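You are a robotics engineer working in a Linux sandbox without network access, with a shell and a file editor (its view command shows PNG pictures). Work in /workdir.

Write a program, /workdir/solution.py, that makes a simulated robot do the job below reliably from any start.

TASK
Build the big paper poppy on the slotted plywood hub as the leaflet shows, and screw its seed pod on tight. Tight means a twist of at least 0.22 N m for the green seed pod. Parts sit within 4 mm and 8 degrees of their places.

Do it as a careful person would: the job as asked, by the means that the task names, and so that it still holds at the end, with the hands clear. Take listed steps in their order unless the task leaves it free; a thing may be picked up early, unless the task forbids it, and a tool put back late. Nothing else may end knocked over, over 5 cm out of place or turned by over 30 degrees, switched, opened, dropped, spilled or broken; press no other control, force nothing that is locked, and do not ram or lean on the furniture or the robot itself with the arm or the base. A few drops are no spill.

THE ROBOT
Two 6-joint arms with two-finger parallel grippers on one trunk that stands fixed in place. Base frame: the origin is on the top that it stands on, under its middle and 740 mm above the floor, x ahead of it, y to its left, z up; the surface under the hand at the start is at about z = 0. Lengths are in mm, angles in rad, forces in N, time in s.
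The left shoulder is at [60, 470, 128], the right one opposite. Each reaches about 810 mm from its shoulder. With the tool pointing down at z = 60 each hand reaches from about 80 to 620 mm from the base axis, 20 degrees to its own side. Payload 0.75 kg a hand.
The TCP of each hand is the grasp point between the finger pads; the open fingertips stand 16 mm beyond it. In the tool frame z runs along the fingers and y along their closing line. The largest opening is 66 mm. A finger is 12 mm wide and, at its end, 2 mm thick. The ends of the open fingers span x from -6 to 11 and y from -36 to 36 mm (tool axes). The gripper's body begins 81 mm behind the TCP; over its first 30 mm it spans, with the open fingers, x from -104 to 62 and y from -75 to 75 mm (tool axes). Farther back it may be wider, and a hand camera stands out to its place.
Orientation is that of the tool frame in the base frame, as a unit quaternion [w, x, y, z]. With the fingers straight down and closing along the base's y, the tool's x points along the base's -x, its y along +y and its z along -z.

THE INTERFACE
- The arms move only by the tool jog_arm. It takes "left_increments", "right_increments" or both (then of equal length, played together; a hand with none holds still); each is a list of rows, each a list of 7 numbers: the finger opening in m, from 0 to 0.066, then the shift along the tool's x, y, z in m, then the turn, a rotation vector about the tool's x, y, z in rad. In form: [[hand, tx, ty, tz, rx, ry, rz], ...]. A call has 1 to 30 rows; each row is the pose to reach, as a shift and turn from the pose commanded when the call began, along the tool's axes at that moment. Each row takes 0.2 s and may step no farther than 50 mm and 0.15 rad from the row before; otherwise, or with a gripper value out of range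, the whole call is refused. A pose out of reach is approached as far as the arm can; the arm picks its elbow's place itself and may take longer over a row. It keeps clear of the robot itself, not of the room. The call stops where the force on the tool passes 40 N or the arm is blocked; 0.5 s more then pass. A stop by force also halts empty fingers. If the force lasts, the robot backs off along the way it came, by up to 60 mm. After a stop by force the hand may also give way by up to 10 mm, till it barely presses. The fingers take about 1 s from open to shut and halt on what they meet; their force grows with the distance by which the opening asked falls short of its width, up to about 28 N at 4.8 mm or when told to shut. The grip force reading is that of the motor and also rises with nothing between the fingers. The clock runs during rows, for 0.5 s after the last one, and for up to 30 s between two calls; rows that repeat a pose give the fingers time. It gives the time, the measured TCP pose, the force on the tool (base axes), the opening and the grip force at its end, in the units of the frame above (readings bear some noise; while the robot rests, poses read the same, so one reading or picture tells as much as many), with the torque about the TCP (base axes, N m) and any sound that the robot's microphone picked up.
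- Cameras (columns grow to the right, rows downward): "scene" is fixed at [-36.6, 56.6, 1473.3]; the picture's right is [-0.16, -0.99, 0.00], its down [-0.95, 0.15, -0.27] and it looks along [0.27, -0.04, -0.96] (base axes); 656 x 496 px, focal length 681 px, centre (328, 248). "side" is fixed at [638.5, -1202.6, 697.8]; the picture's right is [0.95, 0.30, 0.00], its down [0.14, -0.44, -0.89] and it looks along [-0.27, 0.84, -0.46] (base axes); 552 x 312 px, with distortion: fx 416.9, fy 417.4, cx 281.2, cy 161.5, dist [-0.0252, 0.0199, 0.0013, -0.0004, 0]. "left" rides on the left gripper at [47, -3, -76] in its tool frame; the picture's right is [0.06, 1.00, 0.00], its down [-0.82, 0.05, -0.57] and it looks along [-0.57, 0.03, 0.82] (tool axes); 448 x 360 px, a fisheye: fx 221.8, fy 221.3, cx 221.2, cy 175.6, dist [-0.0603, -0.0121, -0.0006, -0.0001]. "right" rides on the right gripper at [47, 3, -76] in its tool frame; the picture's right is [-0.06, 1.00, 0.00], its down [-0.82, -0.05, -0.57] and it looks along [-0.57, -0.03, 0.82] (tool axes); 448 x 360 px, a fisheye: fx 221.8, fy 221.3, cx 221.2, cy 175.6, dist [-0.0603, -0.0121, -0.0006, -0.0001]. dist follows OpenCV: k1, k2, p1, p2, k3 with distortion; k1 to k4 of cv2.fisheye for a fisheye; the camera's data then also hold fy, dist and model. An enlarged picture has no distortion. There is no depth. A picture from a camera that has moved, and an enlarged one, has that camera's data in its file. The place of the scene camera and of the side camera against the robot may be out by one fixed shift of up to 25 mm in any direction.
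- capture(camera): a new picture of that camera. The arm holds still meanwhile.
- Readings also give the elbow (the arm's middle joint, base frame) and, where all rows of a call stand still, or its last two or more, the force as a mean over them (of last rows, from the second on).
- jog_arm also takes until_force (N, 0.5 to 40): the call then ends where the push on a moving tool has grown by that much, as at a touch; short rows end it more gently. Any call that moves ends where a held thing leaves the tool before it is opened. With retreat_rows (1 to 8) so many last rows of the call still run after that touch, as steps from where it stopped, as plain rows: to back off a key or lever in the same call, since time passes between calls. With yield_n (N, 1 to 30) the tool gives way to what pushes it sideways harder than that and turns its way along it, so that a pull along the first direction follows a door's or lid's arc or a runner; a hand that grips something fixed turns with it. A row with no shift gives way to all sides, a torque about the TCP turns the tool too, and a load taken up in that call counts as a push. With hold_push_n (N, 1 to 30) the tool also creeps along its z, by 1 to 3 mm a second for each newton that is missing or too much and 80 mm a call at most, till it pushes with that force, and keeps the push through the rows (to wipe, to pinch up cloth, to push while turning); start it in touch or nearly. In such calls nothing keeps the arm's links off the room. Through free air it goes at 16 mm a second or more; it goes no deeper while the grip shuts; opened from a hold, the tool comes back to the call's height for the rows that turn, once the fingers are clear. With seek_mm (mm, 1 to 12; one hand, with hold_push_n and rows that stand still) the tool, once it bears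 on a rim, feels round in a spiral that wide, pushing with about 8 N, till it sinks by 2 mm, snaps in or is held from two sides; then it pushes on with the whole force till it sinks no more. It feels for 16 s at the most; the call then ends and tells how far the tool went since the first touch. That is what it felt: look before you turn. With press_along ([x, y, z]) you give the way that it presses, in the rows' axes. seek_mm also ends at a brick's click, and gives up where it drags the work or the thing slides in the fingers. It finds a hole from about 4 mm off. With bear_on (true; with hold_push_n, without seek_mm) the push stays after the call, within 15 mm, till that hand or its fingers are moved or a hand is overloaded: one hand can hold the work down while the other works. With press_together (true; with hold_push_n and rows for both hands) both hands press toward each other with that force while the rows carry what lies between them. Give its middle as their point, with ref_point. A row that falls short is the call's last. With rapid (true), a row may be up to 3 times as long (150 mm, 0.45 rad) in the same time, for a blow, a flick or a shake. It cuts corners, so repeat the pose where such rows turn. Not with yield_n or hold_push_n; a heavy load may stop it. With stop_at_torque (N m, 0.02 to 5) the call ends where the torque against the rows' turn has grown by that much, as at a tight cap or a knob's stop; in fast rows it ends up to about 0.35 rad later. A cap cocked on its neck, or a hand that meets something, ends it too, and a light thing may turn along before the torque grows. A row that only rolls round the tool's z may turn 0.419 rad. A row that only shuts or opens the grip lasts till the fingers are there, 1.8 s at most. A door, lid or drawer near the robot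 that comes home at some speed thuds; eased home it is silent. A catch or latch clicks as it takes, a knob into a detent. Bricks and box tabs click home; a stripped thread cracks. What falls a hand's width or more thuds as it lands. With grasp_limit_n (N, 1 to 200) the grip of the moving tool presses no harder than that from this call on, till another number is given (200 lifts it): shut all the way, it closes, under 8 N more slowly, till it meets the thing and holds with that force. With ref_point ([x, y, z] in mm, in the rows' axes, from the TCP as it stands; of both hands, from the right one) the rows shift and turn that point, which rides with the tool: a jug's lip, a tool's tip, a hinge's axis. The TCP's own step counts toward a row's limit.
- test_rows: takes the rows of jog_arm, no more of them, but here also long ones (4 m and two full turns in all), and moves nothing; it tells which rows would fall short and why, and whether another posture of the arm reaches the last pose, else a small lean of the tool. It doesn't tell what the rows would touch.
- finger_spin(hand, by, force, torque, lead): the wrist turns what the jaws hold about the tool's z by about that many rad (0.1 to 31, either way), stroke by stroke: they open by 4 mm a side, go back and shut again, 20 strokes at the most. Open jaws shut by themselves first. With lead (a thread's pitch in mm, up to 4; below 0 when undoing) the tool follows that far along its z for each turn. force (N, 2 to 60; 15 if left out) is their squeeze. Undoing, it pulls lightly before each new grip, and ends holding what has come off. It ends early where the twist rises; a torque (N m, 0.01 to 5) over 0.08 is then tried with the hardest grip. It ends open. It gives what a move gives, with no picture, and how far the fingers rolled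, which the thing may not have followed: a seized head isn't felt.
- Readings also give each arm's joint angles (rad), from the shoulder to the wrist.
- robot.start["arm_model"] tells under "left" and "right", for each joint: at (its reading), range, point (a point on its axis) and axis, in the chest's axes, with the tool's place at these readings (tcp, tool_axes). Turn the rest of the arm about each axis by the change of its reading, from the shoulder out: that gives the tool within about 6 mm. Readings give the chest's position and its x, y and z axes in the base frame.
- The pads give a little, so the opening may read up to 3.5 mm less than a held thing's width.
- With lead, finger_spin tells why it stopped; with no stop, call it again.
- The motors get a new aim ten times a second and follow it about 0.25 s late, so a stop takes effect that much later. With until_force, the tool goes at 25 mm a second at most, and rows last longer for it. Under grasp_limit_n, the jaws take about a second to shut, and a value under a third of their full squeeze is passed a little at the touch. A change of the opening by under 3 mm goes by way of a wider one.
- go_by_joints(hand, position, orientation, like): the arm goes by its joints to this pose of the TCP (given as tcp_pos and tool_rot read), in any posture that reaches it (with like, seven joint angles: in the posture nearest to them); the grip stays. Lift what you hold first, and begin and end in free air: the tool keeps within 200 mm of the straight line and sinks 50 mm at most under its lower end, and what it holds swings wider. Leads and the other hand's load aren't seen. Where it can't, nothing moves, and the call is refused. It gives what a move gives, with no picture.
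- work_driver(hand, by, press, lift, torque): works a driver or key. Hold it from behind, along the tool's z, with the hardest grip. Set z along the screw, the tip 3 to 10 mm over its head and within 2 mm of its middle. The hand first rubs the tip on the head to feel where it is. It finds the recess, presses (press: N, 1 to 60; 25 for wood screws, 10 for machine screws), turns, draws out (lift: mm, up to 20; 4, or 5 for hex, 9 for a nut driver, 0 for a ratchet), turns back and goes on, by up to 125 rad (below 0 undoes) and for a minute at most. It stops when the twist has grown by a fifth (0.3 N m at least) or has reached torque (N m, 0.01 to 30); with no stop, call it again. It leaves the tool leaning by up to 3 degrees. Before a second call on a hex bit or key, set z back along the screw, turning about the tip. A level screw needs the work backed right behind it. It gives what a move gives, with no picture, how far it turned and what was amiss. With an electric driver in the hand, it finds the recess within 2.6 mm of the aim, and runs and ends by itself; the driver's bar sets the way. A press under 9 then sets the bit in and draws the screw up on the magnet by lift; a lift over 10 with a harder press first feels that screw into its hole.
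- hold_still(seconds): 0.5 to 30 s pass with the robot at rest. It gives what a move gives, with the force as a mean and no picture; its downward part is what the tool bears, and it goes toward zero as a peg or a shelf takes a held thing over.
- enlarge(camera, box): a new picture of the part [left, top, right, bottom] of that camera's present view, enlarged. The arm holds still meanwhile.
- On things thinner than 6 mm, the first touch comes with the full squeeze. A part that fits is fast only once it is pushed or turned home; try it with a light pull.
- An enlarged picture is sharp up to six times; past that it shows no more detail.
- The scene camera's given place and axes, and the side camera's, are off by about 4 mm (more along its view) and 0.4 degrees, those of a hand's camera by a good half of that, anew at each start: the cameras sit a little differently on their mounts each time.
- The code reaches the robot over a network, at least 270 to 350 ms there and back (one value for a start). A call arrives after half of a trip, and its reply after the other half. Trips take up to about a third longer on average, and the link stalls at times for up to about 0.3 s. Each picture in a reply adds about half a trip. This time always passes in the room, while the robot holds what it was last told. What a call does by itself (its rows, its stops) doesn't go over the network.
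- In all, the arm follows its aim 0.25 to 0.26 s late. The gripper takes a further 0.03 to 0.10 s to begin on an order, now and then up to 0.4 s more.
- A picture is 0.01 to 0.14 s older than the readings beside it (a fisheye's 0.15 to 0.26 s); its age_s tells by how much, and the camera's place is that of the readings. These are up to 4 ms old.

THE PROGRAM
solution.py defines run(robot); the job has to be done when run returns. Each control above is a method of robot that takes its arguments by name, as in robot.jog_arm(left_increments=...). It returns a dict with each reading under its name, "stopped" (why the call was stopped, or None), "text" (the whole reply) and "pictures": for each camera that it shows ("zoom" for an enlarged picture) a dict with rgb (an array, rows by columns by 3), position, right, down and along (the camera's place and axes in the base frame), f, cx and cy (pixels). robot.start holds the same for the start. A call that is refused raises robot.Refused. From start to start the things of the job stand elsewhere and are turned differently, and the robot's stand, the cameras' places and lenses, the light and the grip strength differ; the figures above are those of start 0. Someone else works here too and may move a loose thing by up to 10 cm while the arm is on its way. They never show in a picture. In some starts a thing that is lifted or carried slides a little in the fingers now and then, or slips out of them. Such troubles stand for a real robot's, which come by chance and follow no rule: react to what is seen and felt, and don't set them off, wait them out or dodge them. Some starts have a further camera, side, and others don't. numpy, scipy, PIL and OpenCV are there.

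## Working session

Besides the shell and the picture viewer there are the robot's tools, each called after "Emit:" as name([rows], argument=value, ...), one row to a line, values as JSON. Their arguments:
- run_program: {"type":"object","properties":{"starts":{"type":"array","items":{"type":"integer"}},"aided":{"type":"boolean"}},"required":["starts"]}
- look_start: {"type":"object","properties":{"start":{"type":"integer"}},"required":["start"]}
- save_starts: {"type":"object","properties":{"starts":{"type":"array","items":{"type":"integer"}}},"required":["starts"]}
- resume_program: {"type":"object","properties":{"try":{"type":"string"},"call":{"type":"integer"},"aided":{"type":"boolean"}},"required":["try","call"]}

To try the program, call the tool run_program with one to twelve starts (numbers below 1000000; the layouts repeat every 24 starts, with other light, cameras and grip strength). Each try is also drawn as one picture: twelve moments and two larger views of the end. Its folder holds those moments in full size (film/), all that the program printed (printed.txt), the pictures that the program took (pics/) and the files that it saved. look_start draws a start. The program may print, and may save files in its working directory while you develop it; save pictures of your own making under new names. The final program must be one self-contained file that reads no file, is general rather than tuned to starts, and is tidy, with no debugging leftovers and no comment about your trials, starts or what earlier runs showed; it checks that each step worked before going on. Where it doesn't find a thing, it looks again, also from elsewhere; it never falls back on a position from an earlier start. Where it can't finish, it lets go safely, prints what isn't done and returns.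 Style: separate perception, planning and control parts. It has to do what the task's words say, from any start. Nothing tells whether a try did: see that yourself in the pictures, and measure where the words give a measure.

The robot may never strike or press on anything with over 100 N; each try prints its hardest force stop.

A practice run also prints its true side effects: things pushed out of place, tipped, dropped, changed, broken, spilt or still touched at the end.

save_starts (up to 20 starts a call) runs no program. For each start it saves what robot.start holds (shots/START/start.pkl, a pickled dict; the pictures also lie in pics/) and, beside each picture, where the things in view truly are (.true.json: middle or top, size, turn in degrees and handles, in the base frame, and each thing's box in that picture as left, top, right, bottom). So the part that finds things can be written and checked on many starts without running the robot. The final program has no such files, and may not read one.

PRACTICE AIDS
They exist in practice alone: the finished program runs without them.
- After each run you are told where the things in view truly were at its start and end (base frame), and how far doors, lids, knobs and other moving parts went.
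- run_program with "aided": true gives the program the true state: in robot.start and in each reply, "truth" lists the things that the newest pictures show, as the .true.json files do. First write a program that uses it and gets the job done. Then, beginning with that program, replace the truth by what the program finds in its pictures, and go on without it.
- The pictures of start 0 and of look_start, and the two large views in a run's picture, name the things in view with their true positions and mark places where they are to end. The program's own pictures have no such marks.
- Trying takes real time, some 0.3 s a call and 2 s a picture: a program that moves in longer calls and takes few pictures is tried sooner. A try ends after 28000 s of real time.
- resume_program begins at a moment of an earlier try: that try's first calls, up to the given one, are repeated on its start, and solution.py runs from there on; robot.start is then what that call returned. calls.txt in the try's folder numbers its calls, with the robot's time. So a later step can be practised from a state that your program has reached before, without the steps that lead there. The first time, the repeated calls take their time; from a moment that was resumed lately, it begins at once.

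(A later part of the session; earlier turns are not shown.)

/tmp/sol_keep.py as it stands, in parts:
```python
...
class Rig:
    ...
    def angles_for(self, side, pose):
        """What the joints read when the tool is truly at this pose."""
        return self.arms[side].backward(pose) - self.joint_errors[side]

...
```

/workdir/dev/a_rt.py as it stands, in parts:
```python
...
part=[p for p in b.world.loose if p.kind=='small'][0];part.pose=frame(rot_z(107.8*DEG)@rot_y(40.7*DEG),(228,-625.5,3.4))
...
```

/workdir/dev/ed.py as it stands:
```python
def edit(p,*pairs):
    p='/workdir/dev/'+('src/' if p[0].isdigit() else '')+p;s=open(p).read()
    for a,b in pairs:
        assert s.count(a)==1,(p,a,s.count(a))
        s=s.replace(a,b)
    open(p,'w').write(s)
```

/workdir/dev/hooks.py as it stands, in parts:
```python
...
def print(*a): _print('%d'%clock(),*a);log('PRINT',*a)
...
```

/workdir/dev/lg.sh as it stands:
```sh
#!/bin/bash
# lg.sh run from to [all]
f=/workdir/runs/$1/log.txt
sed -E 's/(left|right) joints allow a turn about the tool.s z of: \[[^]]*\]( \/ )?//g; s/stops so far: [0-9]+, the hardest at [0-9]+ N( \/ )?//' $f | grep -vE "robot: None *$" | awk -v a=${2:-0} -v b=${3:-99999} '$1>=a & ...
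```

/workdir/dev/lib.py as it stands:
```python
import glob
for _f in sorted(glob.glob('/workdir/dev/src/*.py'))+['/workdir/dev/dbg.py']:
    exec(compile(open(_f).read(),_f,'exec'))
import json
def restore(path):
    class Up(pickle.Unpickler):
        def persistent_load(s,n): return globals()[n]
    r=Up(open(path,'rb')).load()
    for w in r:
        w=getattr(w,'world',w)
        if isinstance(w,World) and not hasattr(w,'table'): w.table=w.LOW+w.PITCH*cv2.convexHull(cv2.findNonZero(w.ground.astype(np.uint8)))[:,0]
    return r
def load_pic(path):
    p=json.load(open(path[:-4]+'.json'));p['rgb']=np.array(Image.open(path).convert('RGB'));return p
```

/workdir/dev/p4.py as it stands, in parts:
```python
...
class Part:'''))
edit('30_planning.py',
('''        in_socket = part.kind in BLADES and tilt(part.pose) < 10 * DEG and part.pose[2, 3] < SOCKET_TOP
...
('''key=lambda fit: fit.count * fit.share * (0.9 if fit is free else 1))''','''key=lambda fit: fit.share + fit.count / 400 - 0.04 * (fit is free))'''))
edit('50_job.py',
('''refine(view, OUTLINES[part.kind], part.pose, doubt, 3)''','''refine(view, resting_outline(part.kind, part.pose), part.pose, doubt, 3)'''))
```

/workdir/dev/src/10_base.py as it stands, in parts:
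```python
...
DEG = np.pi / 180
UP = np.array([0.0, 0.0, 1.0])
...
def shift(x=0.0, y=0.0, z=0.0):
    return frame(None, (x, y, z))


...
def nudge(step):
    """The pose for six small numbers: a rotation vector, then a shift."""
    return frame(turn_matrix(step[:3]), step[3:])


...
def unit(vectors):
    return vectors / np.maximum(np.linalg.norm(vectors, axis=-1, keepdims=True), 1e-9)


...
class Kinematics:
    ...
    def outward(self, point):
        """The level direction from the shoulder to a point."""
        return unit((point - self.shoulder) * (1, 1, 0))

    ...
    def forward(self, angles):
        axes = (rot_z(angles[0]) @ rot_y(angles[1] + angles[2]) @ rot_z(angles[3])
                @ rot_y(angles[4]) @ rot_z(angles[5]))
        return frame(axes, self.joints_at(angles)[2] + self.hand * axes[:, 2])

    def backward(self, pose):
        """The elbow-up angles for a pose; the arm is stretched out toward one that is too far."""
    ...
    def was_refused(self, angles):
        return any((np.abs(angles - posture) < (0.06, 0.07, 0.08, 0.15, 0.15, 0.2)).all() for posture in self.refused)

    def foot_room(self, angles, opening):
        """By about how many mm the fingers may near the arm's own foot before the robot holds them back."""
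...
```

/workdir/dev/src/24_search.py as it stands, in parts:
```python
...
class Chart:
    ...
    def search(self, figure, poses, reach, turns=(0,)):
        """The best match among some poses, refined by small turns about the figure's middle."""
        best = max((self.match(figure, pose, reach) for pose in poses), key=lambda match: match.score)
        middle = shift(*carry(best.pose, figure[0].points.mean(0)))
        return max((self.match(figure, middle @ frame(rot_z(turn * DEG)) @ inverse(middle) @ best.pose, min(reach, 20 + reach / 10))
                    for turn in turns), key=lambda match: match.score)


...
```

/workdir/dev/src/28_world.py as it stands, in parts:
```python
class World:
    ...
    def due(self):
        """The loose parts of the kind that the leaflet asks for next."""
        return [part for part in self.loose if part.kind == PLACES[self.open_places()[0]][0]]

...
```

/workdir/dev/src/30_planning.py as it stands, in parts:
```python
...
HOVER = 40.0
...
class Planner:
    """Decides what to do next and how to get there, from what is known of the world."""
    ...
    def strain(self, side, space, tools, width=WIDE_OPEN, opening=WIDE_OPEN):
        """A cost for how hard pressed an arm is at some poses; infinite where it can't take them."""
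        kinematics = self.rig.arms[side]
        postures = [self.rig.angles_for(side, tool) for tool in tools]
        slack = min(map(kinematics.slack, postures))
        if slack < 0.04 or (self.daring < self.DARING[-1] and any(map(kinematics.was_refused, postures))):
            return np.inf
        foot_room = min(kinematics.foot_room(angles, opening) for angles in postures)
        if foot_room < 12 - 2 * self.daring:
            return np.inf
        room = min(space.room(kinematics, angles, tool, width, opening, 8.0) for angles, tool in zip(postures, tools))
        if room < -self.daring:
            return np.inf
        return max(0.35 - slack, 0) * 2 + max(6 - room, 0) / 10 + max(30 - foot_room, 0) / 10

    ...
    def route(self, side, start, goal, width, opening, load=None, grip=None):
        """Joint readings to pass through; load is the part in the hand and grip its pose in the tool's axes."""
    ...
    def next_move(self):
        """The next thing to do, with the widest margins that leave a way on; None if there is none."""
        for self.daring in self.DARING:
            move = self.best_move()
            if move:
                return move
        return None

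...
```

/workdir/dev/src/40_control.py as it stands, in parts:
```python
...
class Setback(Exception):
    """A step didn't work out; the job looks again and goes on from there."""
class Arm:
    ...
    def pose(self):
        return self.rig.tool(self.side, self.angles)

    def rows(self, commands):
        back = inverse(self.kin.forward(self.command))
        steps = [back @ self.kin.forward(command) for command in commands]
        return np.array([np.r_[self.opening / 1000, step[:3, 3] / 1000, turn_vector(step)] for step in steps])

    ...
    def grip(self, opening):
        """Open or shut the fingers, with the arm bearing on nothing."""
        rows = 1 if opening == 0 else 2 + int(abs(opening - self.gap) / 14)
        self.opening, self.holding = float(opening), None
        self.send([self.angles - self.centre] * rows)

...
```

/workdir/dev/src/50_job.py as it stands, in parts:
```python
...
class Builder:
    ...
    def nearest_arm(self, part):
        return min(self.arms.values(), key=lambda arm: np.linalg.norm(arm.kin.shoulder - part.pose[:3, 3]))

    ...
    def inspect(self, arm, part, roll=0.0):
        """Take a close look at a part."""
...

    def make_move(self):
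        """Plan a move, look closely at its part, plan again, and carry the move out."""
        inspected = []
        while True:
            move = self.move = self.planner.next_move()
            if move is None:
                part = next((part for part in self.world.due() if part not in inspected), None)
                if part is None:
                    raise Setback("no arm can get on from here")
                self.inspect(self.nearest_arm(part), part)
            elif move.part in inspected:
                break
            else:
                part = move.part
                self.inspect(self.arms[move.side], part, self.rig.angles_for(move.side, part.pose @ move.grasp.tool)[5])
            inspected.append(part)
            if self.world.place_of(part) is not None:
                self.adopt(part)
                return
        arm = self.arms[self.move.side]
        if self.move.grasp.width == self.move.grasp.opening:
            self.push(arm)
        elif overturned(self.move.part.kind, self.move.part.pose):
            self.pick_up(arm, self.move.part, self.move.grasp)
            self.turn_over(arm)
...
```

```bash
cd /workdir/dev; cat src/40_control.py
```

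```text
# ======================================================================================
# Control: the arms and the cameras
# ======================================================================================

class Setback(Exception):
    """A step didn't work out; the job looks again and goes on from there."""


class Arm:
    """Moves one tool along true poses, against the friction and sag of its soft joints.

    A joint stands still while its lag (reading less command) is within band of centre. To move it,
    the command has to lead by band; the arm learns both from each move.
    """

    BAND = np.array([5.0, 13.0, 5.5, 1.5, 2.5, 5.0]) / 1000
    STILL = np.array([0.8, 1.2, 1.2, 1.5, 1.5, 3.0]) / 1000
    STIFFNESS = 255000.0  # N mm for each rad of lag
    ROW_SHIFT, ROW_TURN = 46.0, 0.14

    def __init__(self, robot, rig, side):
        self.robot, self.rig, self.side, self.kin = robot, rig, side, rig.arms[side]
        self.band, self.centre, self.sense = self.BAND.copy(), np.zeros(6), np.zeros(6)
        self.opening, self.holding = WIDE_OPEN, None  # the opening asked for, and the width of what is held
        self.note(robot.start)
        self.command = self.angles.copy()

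    def note(self, reply):
        self.reply = reply
        self.angles = self.rig.read_angles(self.side, reply)
        self.force = np.array(reply[self.side + "_ft_force"], float)
        self.moment = np.array(reply[self.side + "_moment"], float)
        self.gap = float(reply[self.side + "_opening"])

    @property
    def pose(self):
        return self.rig.tool(self.side, self.angles)

    def rows(self, commands):
        back = inverse(self.kin.forward(self.command))
        steps = [back @ self.kin.forward(command) for command in commands]
        return np.array([np.r_[self.opening / 1000, step[:3, 3] / 1000, turn_vector(step)] for step in steps])

    def subdivide(self, commands):
        """Put in further commands wherever two lie more than a row apart."""
        result, last = [], self.command
        for command in commands:
            count = 1
            while not self.fits_rows([last + (command - last) * k / count for k in range(count + 1)]):
                count += 1 + count // 8
            result += [last + (command - last) * k / count for k in range(1, count + 1)]
            last = command
        return result

    def fits_rows(self, commands):
        poses = [self.kin.forward(command) for command in commands]
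        return all(distance(a, b) < self.ROW_SHIFT and np.trace(a[:3, :3].T @ b[:3, :3]) > 1 + 2 * np.cos(self.ROW_TURN)
                   for a, b in zip(poses, poses[1:]))

    def jog(self, rows, **options):
        try:
            self.note(self.robot.jog_arm(**{self.side + "_increments": np.asarray(rows).tolist()}, **options))
        except self.robot.Refused as refusal:
            self.relax()
            raise Setback(f"the {self.side} arm refused a move: {refusal}") from refusal
        short = re.search(r"out of reach[^:]*: row ([\d, ]+)", self.reply["text"])
        if short and int(re.findall(r"\d+", short[1])[-1]) == len(rows):
            last = nudge(np.r_[rows[-1][4:], np.multiply(rows[-1][1:4], 1000)])
            self.kin.refused.append(self.kin.backward(self.kin.forward(self.command) @ last))
            self.relax()
            raise Setback(f"the {self.side} arm can't reach there")
        return self.reply["stopped"]

    def keeps_hold(self):
        return self.holding is not None and abs(self.gap - self.holding) < 4

    def send(self, commands, **options):
        """Play joint commands as rows, in as few calls as may be."""
        commands = self.subdivide(commands)
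        while commands:
            rows = self.rows(commands[:30])
            fine = np.linalg.norm(np.diff(rows[:, 4:], axis=0), axis=1) < 0.149
            count = len(rows) if fine.all() else int(fine.argmin()) + 1
            stopped = self.jog(rows[:count], **options)
            if stopped:
                self.relax()
                raise Setback(f"the {self.side} arm stopped: {stopped}")
            self.command, commands = commands[count - 1], commands[count:]
        if self.holding is not None and not self.keeps_hold():
            raise Setback(f"something has slipped in the {self.side} hand")

    def follow(self, targets, learn=True, **options):
        """Lead the joints through the given readings."""
        before, earlier_sense = self.angles, self.sense
        place, commands = before.copy(), []
        for target in targets:
            moves = np.abs(target - place) > self.STILL
            sense = np.sign(target - place) * moves
            place = np.where(moves, target, place)
            commands.append(place - self.centre + sense * self.band)
        self.send(commands, **options)
        if not learn:
            self.sense = np.zeros(6)
            return
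        lag = self.angles - self.command
        short = (targets[-1] - self.angles) * sense
        reverses = (sense * earlier_sense < 0) & (np.abs(targets[-1] - before) < 0.06)
        self.band = np.clip(self.band + 0.2 * short * reverses, 0.6 * self.BAND, 1.6 * self.BAND)
        trust = np.clip(np.abs(targets[-1] - before)[:3].max() / 0.1, 0.4, 1.0)
        found = np.where(sense != 0, lag + sense * self.band, np.clip(self.centre, lag - self.band, lag + self.band))
        self.centre = self.centre + trust * (found - self.centre)
        self.sense = np.where(sense != 0, sense, earlier_sense)

    def glide(self, goal, step=25.0, **options):
        """Move the tool along a straight line, step mm a row."""
        way = difference(self.pose, goal)
        count = int(max(np.linalg.norm(way[3:]) / step, np.linalg.norm(way[:3]) / 0.12)) + 1
        poses = [self.pose @ nudge(way * k / count) for k in range(1, count + 1)]
        self.follow([self.rig.angles_for(self.side, pose) for pose in poses], **options)

    def rise(self, height, step=10.0):
        self.glide(shift(z=height) @ self.pose, step)

    def touch_down(self, depth):
        """Go straight down until the tool or its load meets something, by depth mm at the most."""
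        with contextlib.suppress(Setback):
            self.glide(shift(z=-depth) @ self.pose, 5, learn=False, until_force=6)

    def downward(self, tool):
        """How the readings change for each mm that the tool sinks."""
        return (self.rig.angles_for(self.side, shift(z=-10) @ tool) - self.rig.angles_for(self.side, tool)) / 10

    def close_in(self, goal, point, within, tries=5):
        """Come down onto a pose until a point of the tool is within so many mm sideways of its aim.

        Each try takes the same run-up, so that friction does the same each time and can be allowed for,
        and leaves every joint ready to go on sinking.
        """
        target, down = self.rig.angles_for(self.side, goal), self.downward(goal)
        sense = np.where(down < 0, -1.0, 1.0)
        run_up = 9 * down + 0.005 * sense
        for _ in range(tries):
            aim = target - self.centre + sense * self.band
            start = aim - run_up - 2 * sense * self.band
            self.send([start] * 2 + [aim - run_up * share for share in (0.9, 0.55, 0.25, 0.0)])
            self.centre = self.centre + 0.8 * (self.angles - target)
            miss = carry(goal, point) - carry(self.pose, point)
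            if np.linalg.norm(miss[:2]) < within and abs(miss[2]) < 1.5:
                break
        self.sense = sense

    def sink(self, depth, step=3.0):
        """Go on down from where close_in ended."""
        pose, here = self.pose, self.rig.angles_for(self.side, self.pose)
        count = int(depth / step) + 1
        self.send([self.command + self.rig.angles_for(self.side, shift(z=-depth * k / count) @ pose) - here for k in range(1, count + 1)])

    def levers(self):
        """The torque on each joint, in N mm, for each newton that the tool presses down with."""
        outward = np.array([np.cos(self.angles[0]), np.sin(self.angles[0]), 0])
        shoulder, elbow, wrist = ((self.pose[:3, 3] - joint) @ outward for joint in self.kin.joints_at(self.angles))
        return np.array([0, shoulder, elbow, 0, wrist, 0])

    def bear_down(self, force):
        """Press straight down on what the tool rests on, with about that many newtons."""
        levers = self.levers()
        lead = self.band * np.sign(levers) * (np.abs(levers) > 20) + force * levers / self.STIFFNESS
        self.send([self.angles - self.centre + lead * share for share in (0.5, 0.8, 1.0)])

    def seek(self, width, force):
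        """Let the tool feel for a hole below it."""
        self.jog([[self.opening / 1000] + [0.0] * 6] * 3, hold_push_n=force, seek_mm=width, press_along=(-self.pose[2, :3]).tolist())
        self.relax()

    def roll(self, angle, rate=0.4, pitch=0.0, **options):
        """Turn about the tool's own z, rate rad a row, following a thread; tells whether the turn was cut short."""
        count, sink = int(abs(angle) / rate) + 1, pitch * angle / (2 * np.pi)
        stopped = self.jog([[self.opening / 1000, 0, 0, sink * share / 1000, 0, 0, angle * share]
                            for share in np.arange(1, count + 1) / count], **options)
        self.command = self.command + self.downward(self.pose) * sink + (0, 0, 0, 0, 0, angle)
        return bool(stopped)

    def grip(self, opening):
        """Open or shut the fingers, with the arm bearing on nothing."""
        rows = 1 if opening == 0 else 2 + int(abs(opening - self.gap) / 14)
        self.opening, self.holding = float(opening), None
        self.send([self.angles - self.centre] * rows)

    def seize(self, width):
        """Shut the fingers; tells whether they have met something of about that width."""
        self.grip(0)
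        self.holding = self.gap if abs(self.gap - width) < 4 else None
        return self.keeps_hold()

    def relax(self):
        """Take the present posture as the command, after the robot has moved or stopped by itself."""
        self.command, self.sense = self.angles - self.centre, np.zeros(6)
        self.resync()

    def resync(self):
        """Tell the robot the command outright, so that both agree on it."""
        pose = self.kin.forward(self.command)
        x, y, z, w = Rotation.from_matrix(pose[:3, :3]).as_quat().tolist()
        try:
            self.note(self.robot.go_by_joints(hand=self.side, position=pose[:3, 3].tolist(), orientation=[w, x, y, z],
                                              like=list(self.reply[self.side + "_joint angles"])))
        except self.robot.Refused:
            self.command = self.angles.copy()


class Eyes:
    """Takes pictures and turns them into views."""

    def __init__(self, robot, rig):
        self.robot, self.rig = robot, rig

    def whole(self, camera):
        return self.rig.view(camera, self.robot.capture(camera=camera)["pictures"][camera])

    def close_up(self, camera, point, radius, tool=None):
        """A view of the ball of that radius round a point, enlarged if that shows more."""
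        lens = self.rig.view(camera, self.robot.start["pictures"][camera])
        if tool is not None:
            lens.pose = tool @ self.rig.mount(camera)
        half = radius * lens.scale(point)
        if half < 0.45 * lens.size.min():
            middle = np.clip(lens.project(point), half, lens.size - half)
            zoom = self.robot.enlarge(camera=camera, box=np.r_[middle - half, middle + half].round(1).tolist())["pictures"]["zoom"]
            if zoom["f"] > lens.focal[0]:
                return self.rig.view(camera, zoom)
        return self.whole(camera)

    def from_hand(self, arm, point=None, radius=None):
        """A view from an arm's camera, enlarged round a point if one is given, with the fingers marked off."""
        view = self.whole(arm.side) if point is None else self.close_up(arm.side, point, radius, arm.pose)
        for sign in (1, -1):
            view.cover(carry(view.tool, finger_hull(arm.gap, sign)[:8]), margin=1.2)
            carriage = block((-24, arm.gap / 2 + 5, -72), (24, arm.gap / 2 + 45, -42), 12) * (1, sign, 1)
            view.cover(carry(view.tool, carriage), margin=0.5)
        return view
```

```bash
cd /workdir/dev; sed -n 515,521p ../runs/040_start48/calls.txt | cut -c1-420; grep -n "def foot_room" -B32 -A32 src/10_base.py; grep -rh "out of reach" ../runs/*/log.txt | sed -E 's/^ *[0-9]+ +//' | cut -c1-190 | sort | uniq -c | sort -rn | head -20
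```

```text
515 1010.4 s enlarge
516 1012.2 s jog_arm
517 1013.2 s jog_arm
518 1015.2 s jog_arm
519 1016.6 s jog_arm
520 1018.6 s jog_arm
521 1024.0 s jog_arm
284-        return unit((point - self.shoulder) * (1, 1, 0))
285-
286-    def joints_at(self, angles):
287-        """The places of the shoulder, the elbow and the wrist."""
288-        outward = np.array([np.cos(angles[0]), np.sin(angles[0]), 0])
289-        first, second = angles[1] + self.crank, angles[1] + angles[2]
290-        elbow = self.shoulder + self.upper * (np.sin(first) * outward + np.cos(first) * UP)
291-        return self.shoulder, elbow, elbow + self.fore * (np.sin(second) * outward + np.cos(second) * UP)
292-
293-    def forward(self, angles):
294-        axes = (rot_z(angles[0]) @ rot_y(angles[1] + angles[2]) @ rot_z(angles[3])
295-                @ rot_y(angles[4]) @ rot_z(angles[5]))
296-        return frame(axes, self.joints_at(angles)[2] + self.hand * axes[:, 2])
297-
298-    def backward(self, pose):
299-        """The elbow-up angles for a pose; the arm is stretched out toward one that is too far."""
300-        wrist = pose[:3, 3] - self.hand * pose[:3, 2] - self.shoulder
301-        waist, out = np.arctan2(wrist[1], wrist[0]), np.hypot(wrist[0], wrist[1])
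302-        cosine = (wrist @ wrist - self.upper ** 2 - self.fore ** 2) / (2 * self.upper * self.fore)
303-        bend = np.arccos(np.clip(cosine, -1, 1))
304-        first = np.arctan2(out, wrist[2]) - np.arctan2(self.fore * np.sin(bend), self.upper + self.fore * cosine)
305-        rest = (rot_z(waist) @ rot_y(first + bend)).T @ pose[:3, :3]
306-        return np.array([waist, first - self.crank, bend + self.crank, np.arctan2(rest[1, 2], rest[0, 2]),
307-                         np.arccos(np.clip(rest[2, 2], -1, 1)), np.arctan2(rest[2, 1], -rest[2, 0])])
308-
309-    def slack(self, angles):
310-        """How far the angles are from a joint's limit or a stretched elbow or wrist."""
311-        return min((angles - self.low).min(), (self.high - angles).min(), angles[2] - self.crank - 0.15, angles[4] - 0.4)
312-
313-    def was_refused(self, angles):
314-        return any((np.abs(angles - posture) < (0.06, 0.07, 0.08, 0.15, 0.15, 0.2)).all() for posture in self.refused)
315-
316:    def foot_room(self, angles, opening):
317-        """By about how many mm the fingers may near the arm's own foot before the robot holds them back."""
318-        if angles[2] < 1.9:
319-            return np.inf
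320-        back, rooms = inverse(self.forward(angles)), []
321-        for height, along, radius in ((58, 3, 127), (22, -67, 166)):  # balls round the foot, for their tips and their roots
322-            x, y, z = carry(back, (*self.shoulder[:2], height))
323-            rooms.append(np.linalg.norm((x, max(abs(y) - opening / 2, 0), z - along)) - radius)
324-        return min(rooms)
325-
     15 robot: None right hand out of reach, approached as far as the arm can: row 5 (row 5: the arm would meet the robot's body; short by 4.0 mm and 0.0 rad)
      8 robot: None right hand out of reach, approached as far as the arm can: row 5 (row 5: the arm would meet the robot's body; short by 5.0 mm and 0.0 rad)
      6 robot: None right hand out of reach, approached as far as the arm can: row 4 (row 4: the arm would meet the robot's body; short by 3.0 mm and 0.0 rad)
      5 robot: None right hand out of reach, approached as far as the arm can: row 3 (row 3: the arm would meet the robot's body; short by 4.0 mm and 0.0 rad)
      4 robot: None right hand out of reach, approached as far as the arm can: row 1 (row 1: the arm would meet the robot's body; short by 5.0 mm and 0.0 rad)
      3 robot: None right hand out of reach, approached as far as the arm can: row 6 (row 6: the arm would meet the robot's body; short by 3.0 mm and 0.0 rad)
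      3 robot: None right hand out of reach, approached as far as the arm can: row 5 (row 5: the arm would meet the robot's body; short by 3.0 mm and 0.0 rad)
      3 robot: None right hand out of reach, approached as far as the arm can: row 4 (row 4: the arm would meet the robot's body; short by 4.0 mm and 0.0 rad)
      3 robot: None right hand out of reach, approached as far as the arm can: row 3 (row 3: the arm would meet the robot's body; short by 5.0 mm and 0.0 rad)
      3 robot: None right hand out of reach, approached as far as the arm can: row 3 (row 3: the arm would meet the robot's body; short by 3.0 mm and 0.0 rad)
      3 robot: None left hand out of reach, approached as far as the arm can: row 5 (row 5: the arm would meet the robot's body; short by 4.0 mm and 0.0 rad)
      3 robot: None left hand out of reach, approached as far as the arm can: row 2 (row 2: the arm would meet the robot's body; short by 6.0 mm and 0.0 rad)
      2 robot: None right hand out of reach, approached as far as the arm can: row 4 (row 4: the arm would meet the robot's body; short by 7.0 mm and 0.0 rad)
      2 robot: None right hand out of reach, approached as far as the arm can: row 4 (row 4: the arm would meet the robot's body; short by 6.0 mm and 0.0 rad)
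      2 robot: None right hand out of reach, approached as far as the arm can: row 4 (row 4: the arm would meet the robot's body; short by 5.0 mm and 0.0 rad)
      2 robot: None right hand out of reach, approached as far as the arm can: row 1 (row 1: the arm would meet the robot's body; short by 9.0 mm and 0.087 rad)
      2 robot: None right hand out of reach, approached as far as the arm can: row 1 (row 1: the arm would meet the robot's body; short by 9.0 mm and 0.035 rad)
      2 robot: None right hand out of reach, approached as far as the arm can: row 1 (row 1: the arm would meet the robot's body; short by 8.0 mm and 0.07 rad)
      2 robot: None right hand out of reach, approached as far as the arm can: row 1 (row 1: the arm would meet the robot's body; short by 6.0 mm and 0.07 rad)
      2 robot: None right hand out of reach, approached as far as the arm can: row 1 (row 1: the arm would meet the robot's body; short by 6.0 mm and 0.052 rad)
```

```bash
cd /workdir/dev; grep -c "out of reach" ../runs/03[4-9]*/log.txt ../runs/040*/log.txt | grep -v ":0"; grep -h "out of reach" ../runs/03[5-9]*/log.txt | grep -v "robot's body" | cut -c1-250 | head; cat > /tmp/a.py <<'E'
exec(open('/workdir/dev/lib.py').read())
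b,start=restore('/workdir/runs/040_start48/state0520.pkl')
m=b.planner.next_move();print(m.side,m.cost,m.grasp.opening,b.planner.daring)
k=b.rig.arms['right'];print(k.shoulder,b.rig.joint_errors['right']/DEG)
tool=m.part.pose@m.grasp.tool
for z in (0,4,8,20,40):
    a=b.rig.angles_for('right',shift(z=z)@tool)
    print(z,(shift(z=z)@tool)[:3,3].round(1),k.forward(a)[:3,3].round(1),a.round(2),'room',round(k.foot_room(a,30),1),round(k.foot_room(a,66),1))
print(k.forward(a)[:3,:3].round(2))
arm=b.arms['right'];print(arm.centre,arm.band)
E
python3 /tmp/a.py; ls -la guard*.pkl; head -30 a_rt.py | cut -c1-200; grep -l guard *.py
```

```text
../runs/034_start16/log.txt:8
../runs/037_start14/log.txt:1
../runs/037_start15/log.txt:1
../runs/037_start3/log.txt:3
../runs/040_start48/log.txt:10
 882    robot: None right hand out of reach, approached as far as the arm can: row 1 (row 1: joint 6 at its end (1 is at the shoulder); short by 19.0 mm and 0.07 rad)
right 2.6017320994785074 30 0.0
[  59.9 -470.1  128.2] [-0.16 -0.38  0.44  1.34 -0.07 -3.38]
0 [  68.1 -269.    32. ] [  69.2 -265.5   33.6] [ 1.79 -0.43  2.77 -0.5   0.59 -1.91] room 23.8 15.3
4 [  68.1 -269.    36. ] [  69.3 -265.5   37.7] [ 1.79 -0.45  2.76 -0.48  0.61 -1.93] room 25.4 17.0
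8 [  68.1 -269.    40. ] [  69.4 -265.5   41.7] [ 1.79 -0.47  2.75 -0.47  0.63 -1.95] room 27.0 18.7
20 [  68.1 -269.    52. ] [  69.6 -265.6   53.9] [ 1.79 -0.51  2.73 -0.43  0.7  -2.  ] room 32.4 24.3
40 [  68.1 -269.    72. ] [  70.  -265.7   74.1] [ 1.79 -0.57  2.68 -0.39  0.8  -2.06] room 42.6 34.9
[[ 0.54  0.81  0.21]
 [ 0.75 -0.58  0.32]
 [ 0.38 -0.02 -0.93]]
[ 0.   -0.02 -0.01  0.02  0.04 -0.02] [0.   0.01 0.01 0.   0.   0.01]
-rw-r--r-- 1 agent agent 133787 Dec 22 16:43 guard.pkl
-rw-r--r-- 1 agent agent 200562 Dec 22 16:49 guard2.pkl
from lib import *
b,st=restore('../runs/026_start3/state0411.pkl');pl=b.planner;k=b.rig.arms['right']
part=[p for p in b.world.loose if p.kind=='small'][0];part.pose=frame(rot_z(107.8*DEG)@rot_y(40.7*DEG),(228,-625.5,3.4))
g=[g for g in GRASPS['small'] if g.fits and abs(np.degrees(np.arcsin(g.tool[0,2]))-20)<1][0]
grip=inverse(g.tool);a0=b.rig.angles_for('right',shift(z=40)@part.pose@g.tool)
goal=b.world.hub.pose@SLOTS[1]@shift(x=20,z=42)@g.tool;a1=b.rig.angles_for('right',goal)
r=pl.route('right',a0,a1,15,15,part,grip);print(np.array([a0]+r).round(2))
pts=[a0]+r
for p,q in zip(pts,pts[1:]):
    for a in np.linspace(p,q,9):
        t=b.rig.tool('right',a);c=carry(t@grip,CLOUDS['small']);d=np.linalg.norm((c-k.shoulder)[:,:2],axis=1);i=d.argmin()
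        print(t[:3,3].round(),'rmin %.0f at z %.0f'%(d[i],c[i,2]),'zmin %.0f'%c[:,2].min(),'room %.0f'%pl.space(part).room_for(c),k.slack(a).round(2))
a_map4.py
a_map5.py
a_map6.py
a_map7.py
```

```bash
cd /workdir/dev; for f in a_map6.py a_map7.py; do echo "--- $f"; cat $f | cut -c1-260; done; grep -l test_rows *.py; cat e13.py | cut -c1-240
```

```text
--- a_map6.py
from lib import *
import re
st=pickle.load(open('/workdir/shots/0/start.pkl','rb'));rig=Rig(st);kin=rig.arms['right']
Ps,A,O,B=[],[],[],[]
for run,op in(('028_start0',66),('029_start0',24)):
  for b,lean,sl,roll,zz,poses,t in pickle.load(open(f'/workdir/runs/{run}/map.pkl','rb')):
    k=re.search(r'\(row (\d+): ([^;]*); short by ([\d.]+) mm',t)
    if not k or k[1]=='1' or 'body' not in k[2]: continue
    pose=poses[int(k[1])-1].copy();pose[:3,3]+=np.array([np.cos(b),np.sin(b),0])*float(k[3])
    A.append(kin.backward(pose));Ps.append(shift(*-kin.shoulder*(1,1,0))@pose);O.append(op);B.append(b)
for r in pickle.load(open('maprows.pkl','rb')):
    if r[5]: Ps.append(shift(*-rig.arms[r[0]].shoulder*(1,1,0))@r[7]);A.append(r[8]);O.append(66);B.append(abs(r[1]))
Ps,A,O,B=map(np.array,(Ps,A,O,B));pickle.dump((Ps,A,O,B),open('guard2.pkl','wb'))
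def f(v,fing):
    x0,y0,z0,h,R=v
    y0=np.abs(y0+fing*O/2)
    c=np.einsum('nij,ni->nj',Ps[:,:3,:3],np.array([0,0,h])-Ps[:,:3,3])
    d=c-np.c_[np.full(len(c),x0),np.clip(c[:,1],-y0,y0),np.full(len(c),z0)]
    return np.linalg.norm(d,axis=1)-R
if __name__=='__main__':
  rs=np.random.RandomState(0)
  for F in ((1,0),(1,1),(1,1,0),(1,1,0,0)):
    g=lambda v:np.min([f(v[5*k:5*k+5],F[k]) for k in range(len(F))],0)
    best=None
    for t in range(20):
        x0=np.concatenate([[0,30-25*F[k],rs.uniform(-120,10),rs.uniform(0,100),150]+rs.randn(5)*10 for k in range(len(F))])
        for k in range(len(F)): x0[5*k+4]+=np.percentile(f(x0[5*k:5*k+5],F[k]),30)
        r=least_squares(g,x0,loss='soft_l1',f_scale=2,max_nfev=50)
        if best is None or r.cost<best.cost: best=r
    e=g(best.x);print(F,best.x.round(1).reshape(-1,5).tolist(),np.bincount(np.argmin([f(v,q) for v,q in zip(best.x.reshape(-1,5),F)],0)),e.std().round(1),np.percentile(e,[0,1,5,25,50,75,95,99,100]))
  for lo in np.arange(0,1.3,.1):
    s=(B>=lo)&(B<lo+.1);print('%.1f'%lo,s.sum(),np.percentile(e[s],[5,50,95]))
--- a_map7.py
from lib import *
Ps,A,O,B=pickle.load(open('guard2.pkl','rb'))
def f(z0,h,R):
    c=np.einsum('nij,ni->nj',Ps[:,:3,:3],np.array([0,0,h])-Ps[:,:3,3])
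    return np.linalg.norm(np.c_[c[:,0],np.maximum(np.abs(c[:,1])-O/2,0),c[:,2]-z0],axis=1)-R
g=lambda v:np.minimum(f(*v[:3]),f(*v[3:]))
r=least_squares(g,[6,64,126,-66,24,166],loss='soft_l1',f_scale=3);e=g(r.x);print(r.x,np.percentile(e,[0,1,5,25,50,75,95,99,100]))
for lo,hi in((0,2.35),(2.35,2.5),(2.5,2.65),(2.65,2.8),(2.8,3.2)):
    s=(A[:,2]>lo)&(A[:,2]<=hi);print(lo,hi,s.sum(),np.percentile(e[s],[0,5,25,50,75,95,100]))
a_near3.py
e11.py
e12.py

def run(robot):
    b,start=restore(RESUME);spy=Spy(robot,start);_B[0]=b
    for h in [b,b.eyes,*b.arms.values()]: h.robot=spy
    b.survey();arm=b.arms['left']
    part=min(b.world.loose,key=lambda p:np.linalg.norm(p.pose[:2,3]-(85,355)))
    for along,ang,F in ((0.4,20,4),(0.4,20,7),(0.4,130,4),(0.4,-40,5),(0.4,130,7),(0.4,20,5)):
      try:
        b.inspect(arm,part);p0=part.pose.copy();print('at',P(p0))
        bl=BLADES['large'];tool=part.pose@frame(rot_y(-bl.rest_pitch)@DOWN,bl.spine(along))@shift(-PAD_X,0,-FINGER_TIP)
        arm.grip(0);b.hover(arm,tool);b.come_down(arm,shift(z=2)@tool,8,(PAD_X,0,FINGER_TIP))
        step=rot_z(heading(p0)+ang*DEG)[:,0]*30
        print('  start',ang,F,arm.pose[:3,3],arm.force)
        way,count=step@arm.pose[:3,:3]/1000,15
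        rows=[np.r_[0,way*max(k,0)/count,0,0,0] for k in range(-8,count+1)]
        arm.jog(rows,hold_push_n=F,press_along=(-arm.pose[2,:3]).tolist())
        print('  end',arm.pose[:3,3],arm.force,arm.reply['stopped'],[l for l in arm.reply['text'].split('\n') if 'push' in l or 'press' in l])
        arm.relax();arm.rise(HOVER,8)
      except Setback as e: print(e);arm.rise(HOVER,8)
    b.inspect(arm,part);print('at',P(part.pose))
```

```bash
cd /workdir/dev; for r in 037_start3 037_start14 037_start15; do grep -B2 -A3 "out of reach" ../runs/$r/log.txt | grep -v " f[0-9][0-9][0-9]_" | cut -c1-190; echo ======; done; python3 - <<'E'
import pickle
d=pickle.load(open('/workdir/runs/029_start0/map.pkl','rb'))
seen=set()
import re
for x in d:
    k=re.sub(r'[\d.]+','#',x[-1])
    if k not in seen: seen.add(k);print(repr(x[-1])[:500])
E
```

```text
 601   close_in [0.7, 0.1, -0.3]
 601    robot: None right hand out of reach, approached as far as the arm can: row 4 (row 4: the arm would meet the robot's body; short by 3.0 mm and 0.0 rad)
 604 PRINT Setback: the right arm can't reach there.
 606 STEP call 330 fitted ['0', '1', '2', '4', '6', '7']
 614 SURVEY 11 missing [] hub [196.9 33.2 1.2 | yaw 54.1 tilt 0.0]
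--
 719   close_in [0.5, 0.3, -0.4]
 719    robot: None right hand out of reach, approached as far as the arm can: row 4 (row 4: the arm would meet the robot's body; short by 3.0 mm and 0.0 rad)
 721 PRINT Setback: the right arm can't reach there.
 723 STEP call 395 fitted ['0', '1', '2', '4', '5', '6', '7']
 732 SURVEY 13 missing [] hub [197.0 35.4 1.1 | yaw 54.8 tilt 0.0]
--
 738 PLAN right small [227.9 -625.2 4.0 | yaw 109.0 tilt 41.0]->3 [169.4 30.6 5.1 | yaw -170.2 tilt 0.0] cost 2.5 lean 12
 746    robot: None right hand out of reach, approached as far as the arm can: row 6 (row 6: the arm would meet the robot's body; short by 5.0 mm and 0.0 rad)
 749 PRINT Setback: the right arm can't reach there.
 751 STEP call 408 fitted ['0', '1', '2', '4', '5', '6', '7']
 759 SURVEY 14 missing [] hub [197.0 35.4 1.1 | yaw 54.8 tilt 0.0]
======
 882    robot: None right hand out of reach, approached as far as the arm can: row 1 (row 1: joint 6 at its end (1 is at the shoulder); short by 19.0 mm and 0.07 rad)
 885 PRINT Setback: the right arm can't reach there.
 887 STEP call 473 fitted ['0', '1', '2', '4', '5', '6', '7']
 899 SURVEY 18 missing [] hub [240.5 -24.6 -0.2 | yaw 1.0 tilt 0.0]
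======
 152   close_in [1.0, -3.3, -4.0] [-1.4, 0.7, 2.6] [0.8, -0.8, -0.8]
 152    robot: None right hand out of reach, approached as far as the arm can: row 3 (row 3: the arm would meet the robot's body; short by 5.0 mm and 0.0 rad)
 154 PRINT Setback: the right arm can't reach there.
 156 STEP call 60 fitted []
 166 SURVEY 4 missing [] hub [340.7 39.2 0.0 | yaw -0.2 tilt 0.0]
======
"right hand would fall short: row 21, 22, 23, 24, 25, 26, 27, 28, 29, 30 (row 21: the arm would meet the robot's body; short by 6.0 mm and 0.0 rad; no clear posture reaches the last pose from here)"
"right hand would fall short: row 19, 20, 21, 22, 23, 24, 25, 26, 27, 28, 29, 30 (row 19: the arm would meet the robot's body; short by 8.0 mm and 0.0 rad; no clear posture reaches the last pose from here)"
"right hand would fall short: row 20, 21, 22, 23, 24, 25, 26, 27, 28, 29, 30 (row 20: the arm would meet the robot's body; short by 11.0 mm and 0.0 rad; no clear posture reaches the last pose from here)"
'right hand would fall short: row 12, 13, 14, 15, 16, 17, 18, 19, 20, 21, 22, 23, 24, 25, 26, 27, 28, 29, 30 (row 12: joint 6 at its end (1 is at the shoulder); short by 11.0 mm and 0.0 rad; no clear posture reaches the last pose from here)'
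"right hand would fall short: row 22, 23, 24, 25, 26, 27, 28, 29, 30 (row 22: the arm would meet the robot's body; short by 5.0 mm and 0.0 rad; no clear posture reaches the last pose from here)"
"right hand would fall short: row 23, 24, 25, 26, 27, 28, 29, 30 (row 23: the arm would meet the robot's body; short by 10.0 mm and 0.0 rad; no clear posture reaches the last pose from here)"
"right hand would fall short: row 16, 17, 18, 19, 20, 21, 22, 23, 24, 25, 26, 27, 28, 29, 30 (row 16: the arm would meet the robot's body; short by 11.0 mm and 0.0 rad; no clear posture reaches the last pose from here)"
"right hand would fall short: row 18, 19, 20, 21, 22, 23, 24, 25, 26, 27, 28, 29, 30 (row 18: the arm would meet the robot's body; short by 10.0 mm and 0.0 rad; no clear posture reaches the last pose from here)"
"right hand would fall short: row 15, 16, 17, 18, 19, 20, 21, 22, 23, 24, 25, 26, 27, 28, 29, 30 (row 15: the arm would meet the robot's body; short by 4.0 mm and 0.0 rad; no clear posture reaches the last pose from here)"
'right hand would fall short: row 1, 2, 3, 4, 5, 6, 7, 8, 9, 10, 11, 12, 13, 14, 15, 16, 17, 18, 19, 20, 21, 22, 23, 24, 25, 26, 27, 28, 29, 30 (row 1: joint 6 at its end (1 is at the shoulder); short by 4.0 mm and 0.052 rad; no clear posture reaches the last pose from here)'
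"right hand would fall short: row 17, 18, 19, 20, 21, 22, 23, 24, 25, 26, 27, 28, 29, 30 (row 17: the arm would meet the robot's body; short by 4.0 mm and 0.0 rad; no clear posture reaches the last pose from here)"
'right hand would fall short: row 16, 17, 18, 19, 20, 21, 22, 23, 24, 25, 26, 27, 28, 29, 30 (row 16: joint 6 at its end (1 is at the shoulder); short by 9.0 mm and 0.0 rad; no clear posture reaches the last pose from here)'
'right hand would fall short: row 15, 16, 17, 18, 19, 20, 21, 22, 23, 24, 25, 26, 27, 28, 29, 30 (row 15: joint 6 at its end (1 is at the shoulder); short by 11.0 mm and 0.0 rad; no clear posture reaches the last pose from here)'
"right hand would fall short: row 14, 15, 16, 17, 18, 19, 20, 21, 22, 23, 24, 25, 26, 27, 28, 29, 30 (row 14: the arm would meet the robot's body; short by 12.0 mm and 0.0 rad; no clear posture reaches the last pose from here)"
'right hand would fall short: row 19, 20, 21, 22, 23, 24, 25, 26, 27, 28, 29, 30 (row 19: joint 6 at its end (1 is at the shoulder); short by 11.0 mm and 0.017 rad; no clear posture reaches the last pose from here)'
'right hand would fall short: row 9, 10, 11, 12, 13, 14, 15, 16, 17, 18, 19, 20, 21, 22, 23, 24, 25, 26, 27, 28, 29, 30 (row 9: joint 6 at its end (1 is at the shoulder); short by 9.0 mm and 0.0 rad; no clear posture reaches the last pose from here)'
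'right hand would fall short: row 4, 5, 6, 7, 8, 9, 10, 11, 12, 13, 14, 15, 16, 17, 18, 19, 20, 21, 22, 23, 24, 25, 26, 27, 28, 29, 30 (row 4: joint 6 at its end (1 is at the shoulder); short by 11.0 mm and 0.017 rad; no clear posture reaches the last pose from here)'
"right hand would fall short: row 24, 25, 26, 27, 28, 29, 30 (row 24: the arm would meet the robot's body; short by 12.0 mm and 0.0 rad; no clear posture reaches the last pose from here)"
```

```bash
cd /workdir/dev; grep -n "refused" src/*.py; cat > /tmp/e.py <<'E'
from ed import edit
edit('10_base.py',
('''    def was_refused(self, angles):
        return any((np.abs(angles - posture) < (0.06, 0.07, 0.08, 0.15, 0.15, 0.2)).all() for posture in self.refused)
''','''    def was_refused(self, angles, daring=0.0):
        """Whether the robot has turned down such a posture, asked with no more margin than that daring leaves."""
        return any(daring <= dared and (np.abs(angles - posture) < (0.04, 0.05, 0.05, 0.09, 0.09, 0.12)).all()
                   for posture, dared in self.refused)
'''))
edit('30_planning.py',
("if slack < 0.04 or (self.daring < self.DARING[-1] and any(map(kinematics.was_refused, postures))):",
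 "if slack < 0.04 or any(kinematics.was_refused(angles, self.daring) for angles in postures):"))
edit('40_control.py',
('''        short = re.search(r"out of reach[^:]*: row ([\\d, ]+)", self.reply["text"])
        if short and int(re.findall(r"\\d+", short[1])[-1]) == len(rows):
            last = nudge(np.r_[rows[-1][4:], np.multiply(rows[-1][1:4], 1000)])
            self.kin.refused.append(self.kin.backward(self.kin.forward(self.command) @ last))
''','''        short = re.search(r"out of reach[^:]*: row (\\d+)", self.reply["text"])
        if short:
            row = np.asarray(rows[int(short[1]) - 1])
            command = self.kin.backward(self.kin.forward(self.command) @ nudge(np.r_[row[4:], 1000 * row[1:4]]))
            self.kin.refused.append((command + self.centre, Planner.DARING[1]))
'''),
('''    def keeps_hold(self):''','''    def may_pass(self, targets):
        """Ask the robot whether it would let the arm go through some readings, or hold it back from its body."""
        ends = [self.angles] + targets
        commands = [angles - self.centre for first, second in zip(ends, targets) for angles in np.linspace(first, second, 5)[1:]]
        with contextlib.suppress(self.robot.Refused):
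            return "robot's body" not in self.robot.test_rows(**{self.side + "_increments": self.rows(commands).tolist()})["text"]
        return True

    def keeps_hold(self):'''))
edit('50_job.py',
('''    def make_move(self):
        """Plan a move, look closely at its part, plan again, and carry the move out."""
        inspected = []
        while True:
            move = self.move = self.planner.next_move()
            if move is None:
                part = next((part for part in self.world.due() if part not in inspected), None)
                if part is None:
                    raise Setback("no arm can get on from here")
                self.inspect(self.nearest_arm(part), part)
            elif move.part in inspected:
                break
            else:
                part = move.part
                self.inspect(self.arms[move.side], part, self.rig.angles_for(move.side, part.pose @ move.grasp.tool)[5])
            inspected.append(part)
''','''    def is_allowed(self, move):
        """Near an arm's own foot, ask the robot whether it allows a move's grasp with some margin."""
        arm, tool, opening = self.arms[move.side], move.part.pose @ move.grasp.tool, move.grasp.opening
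        margin = Planner.DARING[-1] - self.planner.daring
        above, there, nearer = (self.rig.angles_for(arm.side, shift(*way) @ tool)
                                for way in (HOVER * UP, 0 * UP, -margin * unit(arm.kin.outward(tool[:3, 3]) + 0.6 * UP)))
        if arm.kin.foot_room(there, opening) > 70:
            return True
        arm.grip(opening)
        if arm.may_pass(self.planner.route(arm.side, arm.angles, above, opening, opening) + [there, nearer]):
            return True
        arm.kin.refused.append((there, self.planner.daring))
        return False

    def make_move(self):
        """Plan a move, look closely at its part, plan again, and carry the move out."""
        inspected = []
        while True:
            move = self.move = self.planner.next_move()
            if move is None:
                part = next((part for part in self.world.due() if part not in inspected), None)
                if part is None:
                    raise Setback("no arm can get on from here")
                self.inspect(self.nearest_arm(part), part)
            elif move.part not in inspected:
                part = move.part
                self.inspect(self.arms[move.side], part, self.rig.angles_for(move.side, part.pose @ move.grasp.tool)[5])
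            elif self.is_allowed(move):
                break
            else:
                continue
            inspected.append(part)
'''))
E
PYTHONPATH=. python3 /tmp/e.py; ./lg.sh 040_start49 1800 2240 | cut -c1-170 | tail -50
```

```text
src/10_base.py:280:        self.refused = []  # postures that the robot wouldn't take
src/10_base.py:313:    def was_refused(self, angles):
src/10_base.py:314:        return any((np.abs(angles - posture) < (0.06, 0.07, 0.08, 0.15, 0.15, 0.2)).all() for posture in self.refused)
src/30_planning.py:180:        if slack < 0.04 or (self.daring < self.DARING[-1] and any(map(kinematics.was_refused, postures))):
src/30_planning.py:201:            if (kinematics.slack(angles) > 0.08 and kinematics.foot_room(angles, WIDE_OPEN) > 30 and not kinematics.was_refused(angles)
src/40_control.py:66:            raise Setback(f"the {self.side} arm refused a move: {refusal}") from refusal
src/40_control.py:70:            self.kin.refused.append(self.kin.backward(self.kin.forward(self.command) @ last))
1840   offset [-1.6  0.1 20.4] kin [-0.6  0.1 20.7]
1843   close_in [-0.4, 0.3, 0.4]
1843   offset [-1.  -0.5 19.3] kin [-0.1  0.1 20.8]
1847   sink [-0.3 -0.4  7.8] [0.4 0.9 2.8]
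1849   bear_down [ 0.2 -0.6  0.4] [-0.2 -1.1 12.7]
1849   let go [ 0.2 -0.6  0.4] [-0.2 -1.1 12.7]
1853   confirm 5 (-0.9 -0.0 -0.2 deg, 0.73 -0.24 0.35 mm) T[368.2 -92.9 6.4 | yaw -94.0 tilt 5.0]
1853 STEP call 667 fitted ['0', '2', '3', '4', '5', '6']
1862 SURVEY 27 missing [] hub [368.9 -65.1 1.4 | yaw 40.9 tilt 0.0]
1862 PLAN right small [414.4 -521.1 3.9 | yaw 42.0 tilt 41.0]->1 [370.9 -37.2 5.4 | yaw 85.9 tilt 0.0] cost 1.0 lean 12
1870   inspected [413.1 -514.0 4.4 | yaw 40.2 tilt 40.7] T[413.8 -516.2 3.3 | yaw 41.0 tilt 41.0]
1870 PLAN right small [413.1 -514.0 4.4 | yaw 40.2 tilt 40.7]->1 [370.9 -37.2 5.4 | yaw 85.9 tilt 0.0] cost 1.0 lean 12
1880   close_in [-0.9, -0.4, -1.2]
1882   sink [ 431.4 -498.2   33.8] [-0.1  0.4  1.5]
1883   gap 14.90 32.70
1891 DROPPED ('small', 6) at [368.3 -14.3 129.8 | yaw 86.1 tilt 0.5]
1892 PRINT Setback: dropped on purpose.
1893 STEP call 683 fitted ['0', '2', '3', '4', '5', '6']
1902 SURVEY 28 missing ['small'] hub [368.9 -65.1 1.4 | yaw 40.9 tilt 0.0]
1910 SURVEY 29 missing ['small'] hub [368.9 -65.1 1.4 | yaw 40.9 tilt 0.0]
1924 SURVEY 30 missing ['small'] hub [368.9 -65.1 1.4 | yaw 40.9 tilt 0.0]
1938 SURVEY 31 missing ['small'] hub [368.9 -65.1 1.4 | yaw 40.9 tilt 0.0]
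1952 SURVEY 32 missing ['small'] hub [368.9 -65.1 1.4 | yaw 40.9 tilt 0.0]
1965 SURVEY 33 missing ['small'] hub [368.9 -65.1 1.4 | yaw 40.9 tilt 0.0]
1975 SURVEY 34 missing ['small'] hub [368.9 -65.1 1.4 | yaw 40.9 tilt 0.0]
1986 SURVEY 35 missing ['small'] hub [368.9 -65.1 1.4 | yaw 40.9 tilt 0.0]
2000 SURVEY 36 missing ['small'] hub [368.9 -65.1 1.4 | yaw 40.9 tilt 0.0]
2010 SURVEY 37 missing ['small'] hub [368.9 -65.1 1.4 | yaw 40.9 tilt 0.0]
2017 SURVEY 38 missing ['small'] hub [368.9 -65.1 1.4 | yaw 40.9 tilt 0.0]
2029 SURVEY 39 missing ['small'] hub [368.9 -65.1 1.4 | yaw 40.9 tilt 0.0]
2045 SURVEY 40 missing ['small'] hub [368.9 -65.1 1.4 | yaw 40.9 tilt 0.0]
2045 PLAN right small [534.2 15.5 3.9 | yaw -132.0 tilt 41.0]->None [206.0 115.6 3.9 | yaw -140.0 tilt 41.0] cost 1.9 lean 12
2063 PRINT Setback: a small petal isn't where it was.
2063 STEP call 744 fitted ['0', '2', '3', '4', '5', '6']
2075 SURVEY 41 missing ['small'] hub [368.9 -65.1 1.4 | yaw 40.9 tilt 0.0]
2082 SURVEY 42 missing ['small'] hub [368.9 -65.1 1.4 | yaw 40.9 tilt 0.0]
2097 SURVEY 43 missing ['small'] hub [368.9 -65.1 1.4 | yaw 40.9 tilt 0.0]
2111 SURVEY 44 missing ['small'] hub [368.9 -65.1 1.4 | yaw 40.9 tilt 0.0]
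2126 SURVEY 45 missing ['small'] hub [368.9 -65.1 1.4 | yaw 40.9 tilt 0.0]
2138 SURVEY 46 missing ['small'] hub [368.9 -65.1 1.4 | yaw 40.9 tilt 0.0]
2148 SURVEY 47 missing ['small'] hub [368.9 -65.1 1.4 | yaw 40.9 tilt 0.0]
2159 SURVEY 48 missing ['small'] hub [368.9 -65.1 1.4 | yaw 40.9 tilt 0.0]
2173 SURVEY 49 missing ['small'] hub [368.9 -65.1 1.4 | yaw 40.9 tilt 0.0]
2183 SURVEY 50 missing ['small'] hub [368.9 -65.1 1.4 | yaw 40.9 tilt 0.0]
2190 SURVEY 51 missing ['small'] hub [368.9 -65.1 1.4 | yaw 40.9 tilt 0.0]
2202 SURVEY 52 missing ['small'] hub [368.9 -65.1 1.4 | yaw 40.9 tilt 0.0]
2219 SURVEY 53 missing ['small'] hub [368.9 -65.1 1.4 | yaw 40.9 tilt 0.0]
2219 PLAN right small [535.7 9.3 3.9 | yaw -132.0 tilt 41.0]->None [206.0 115.6 3.9 | yaw -140.0 tilt 41.0] cost 2.3 lean 12
2237 PRINT Setback: a small petal isn't where it was.
2237 STEP call 805 fitted ['0', '2', '3', '4', '5', '6']
```

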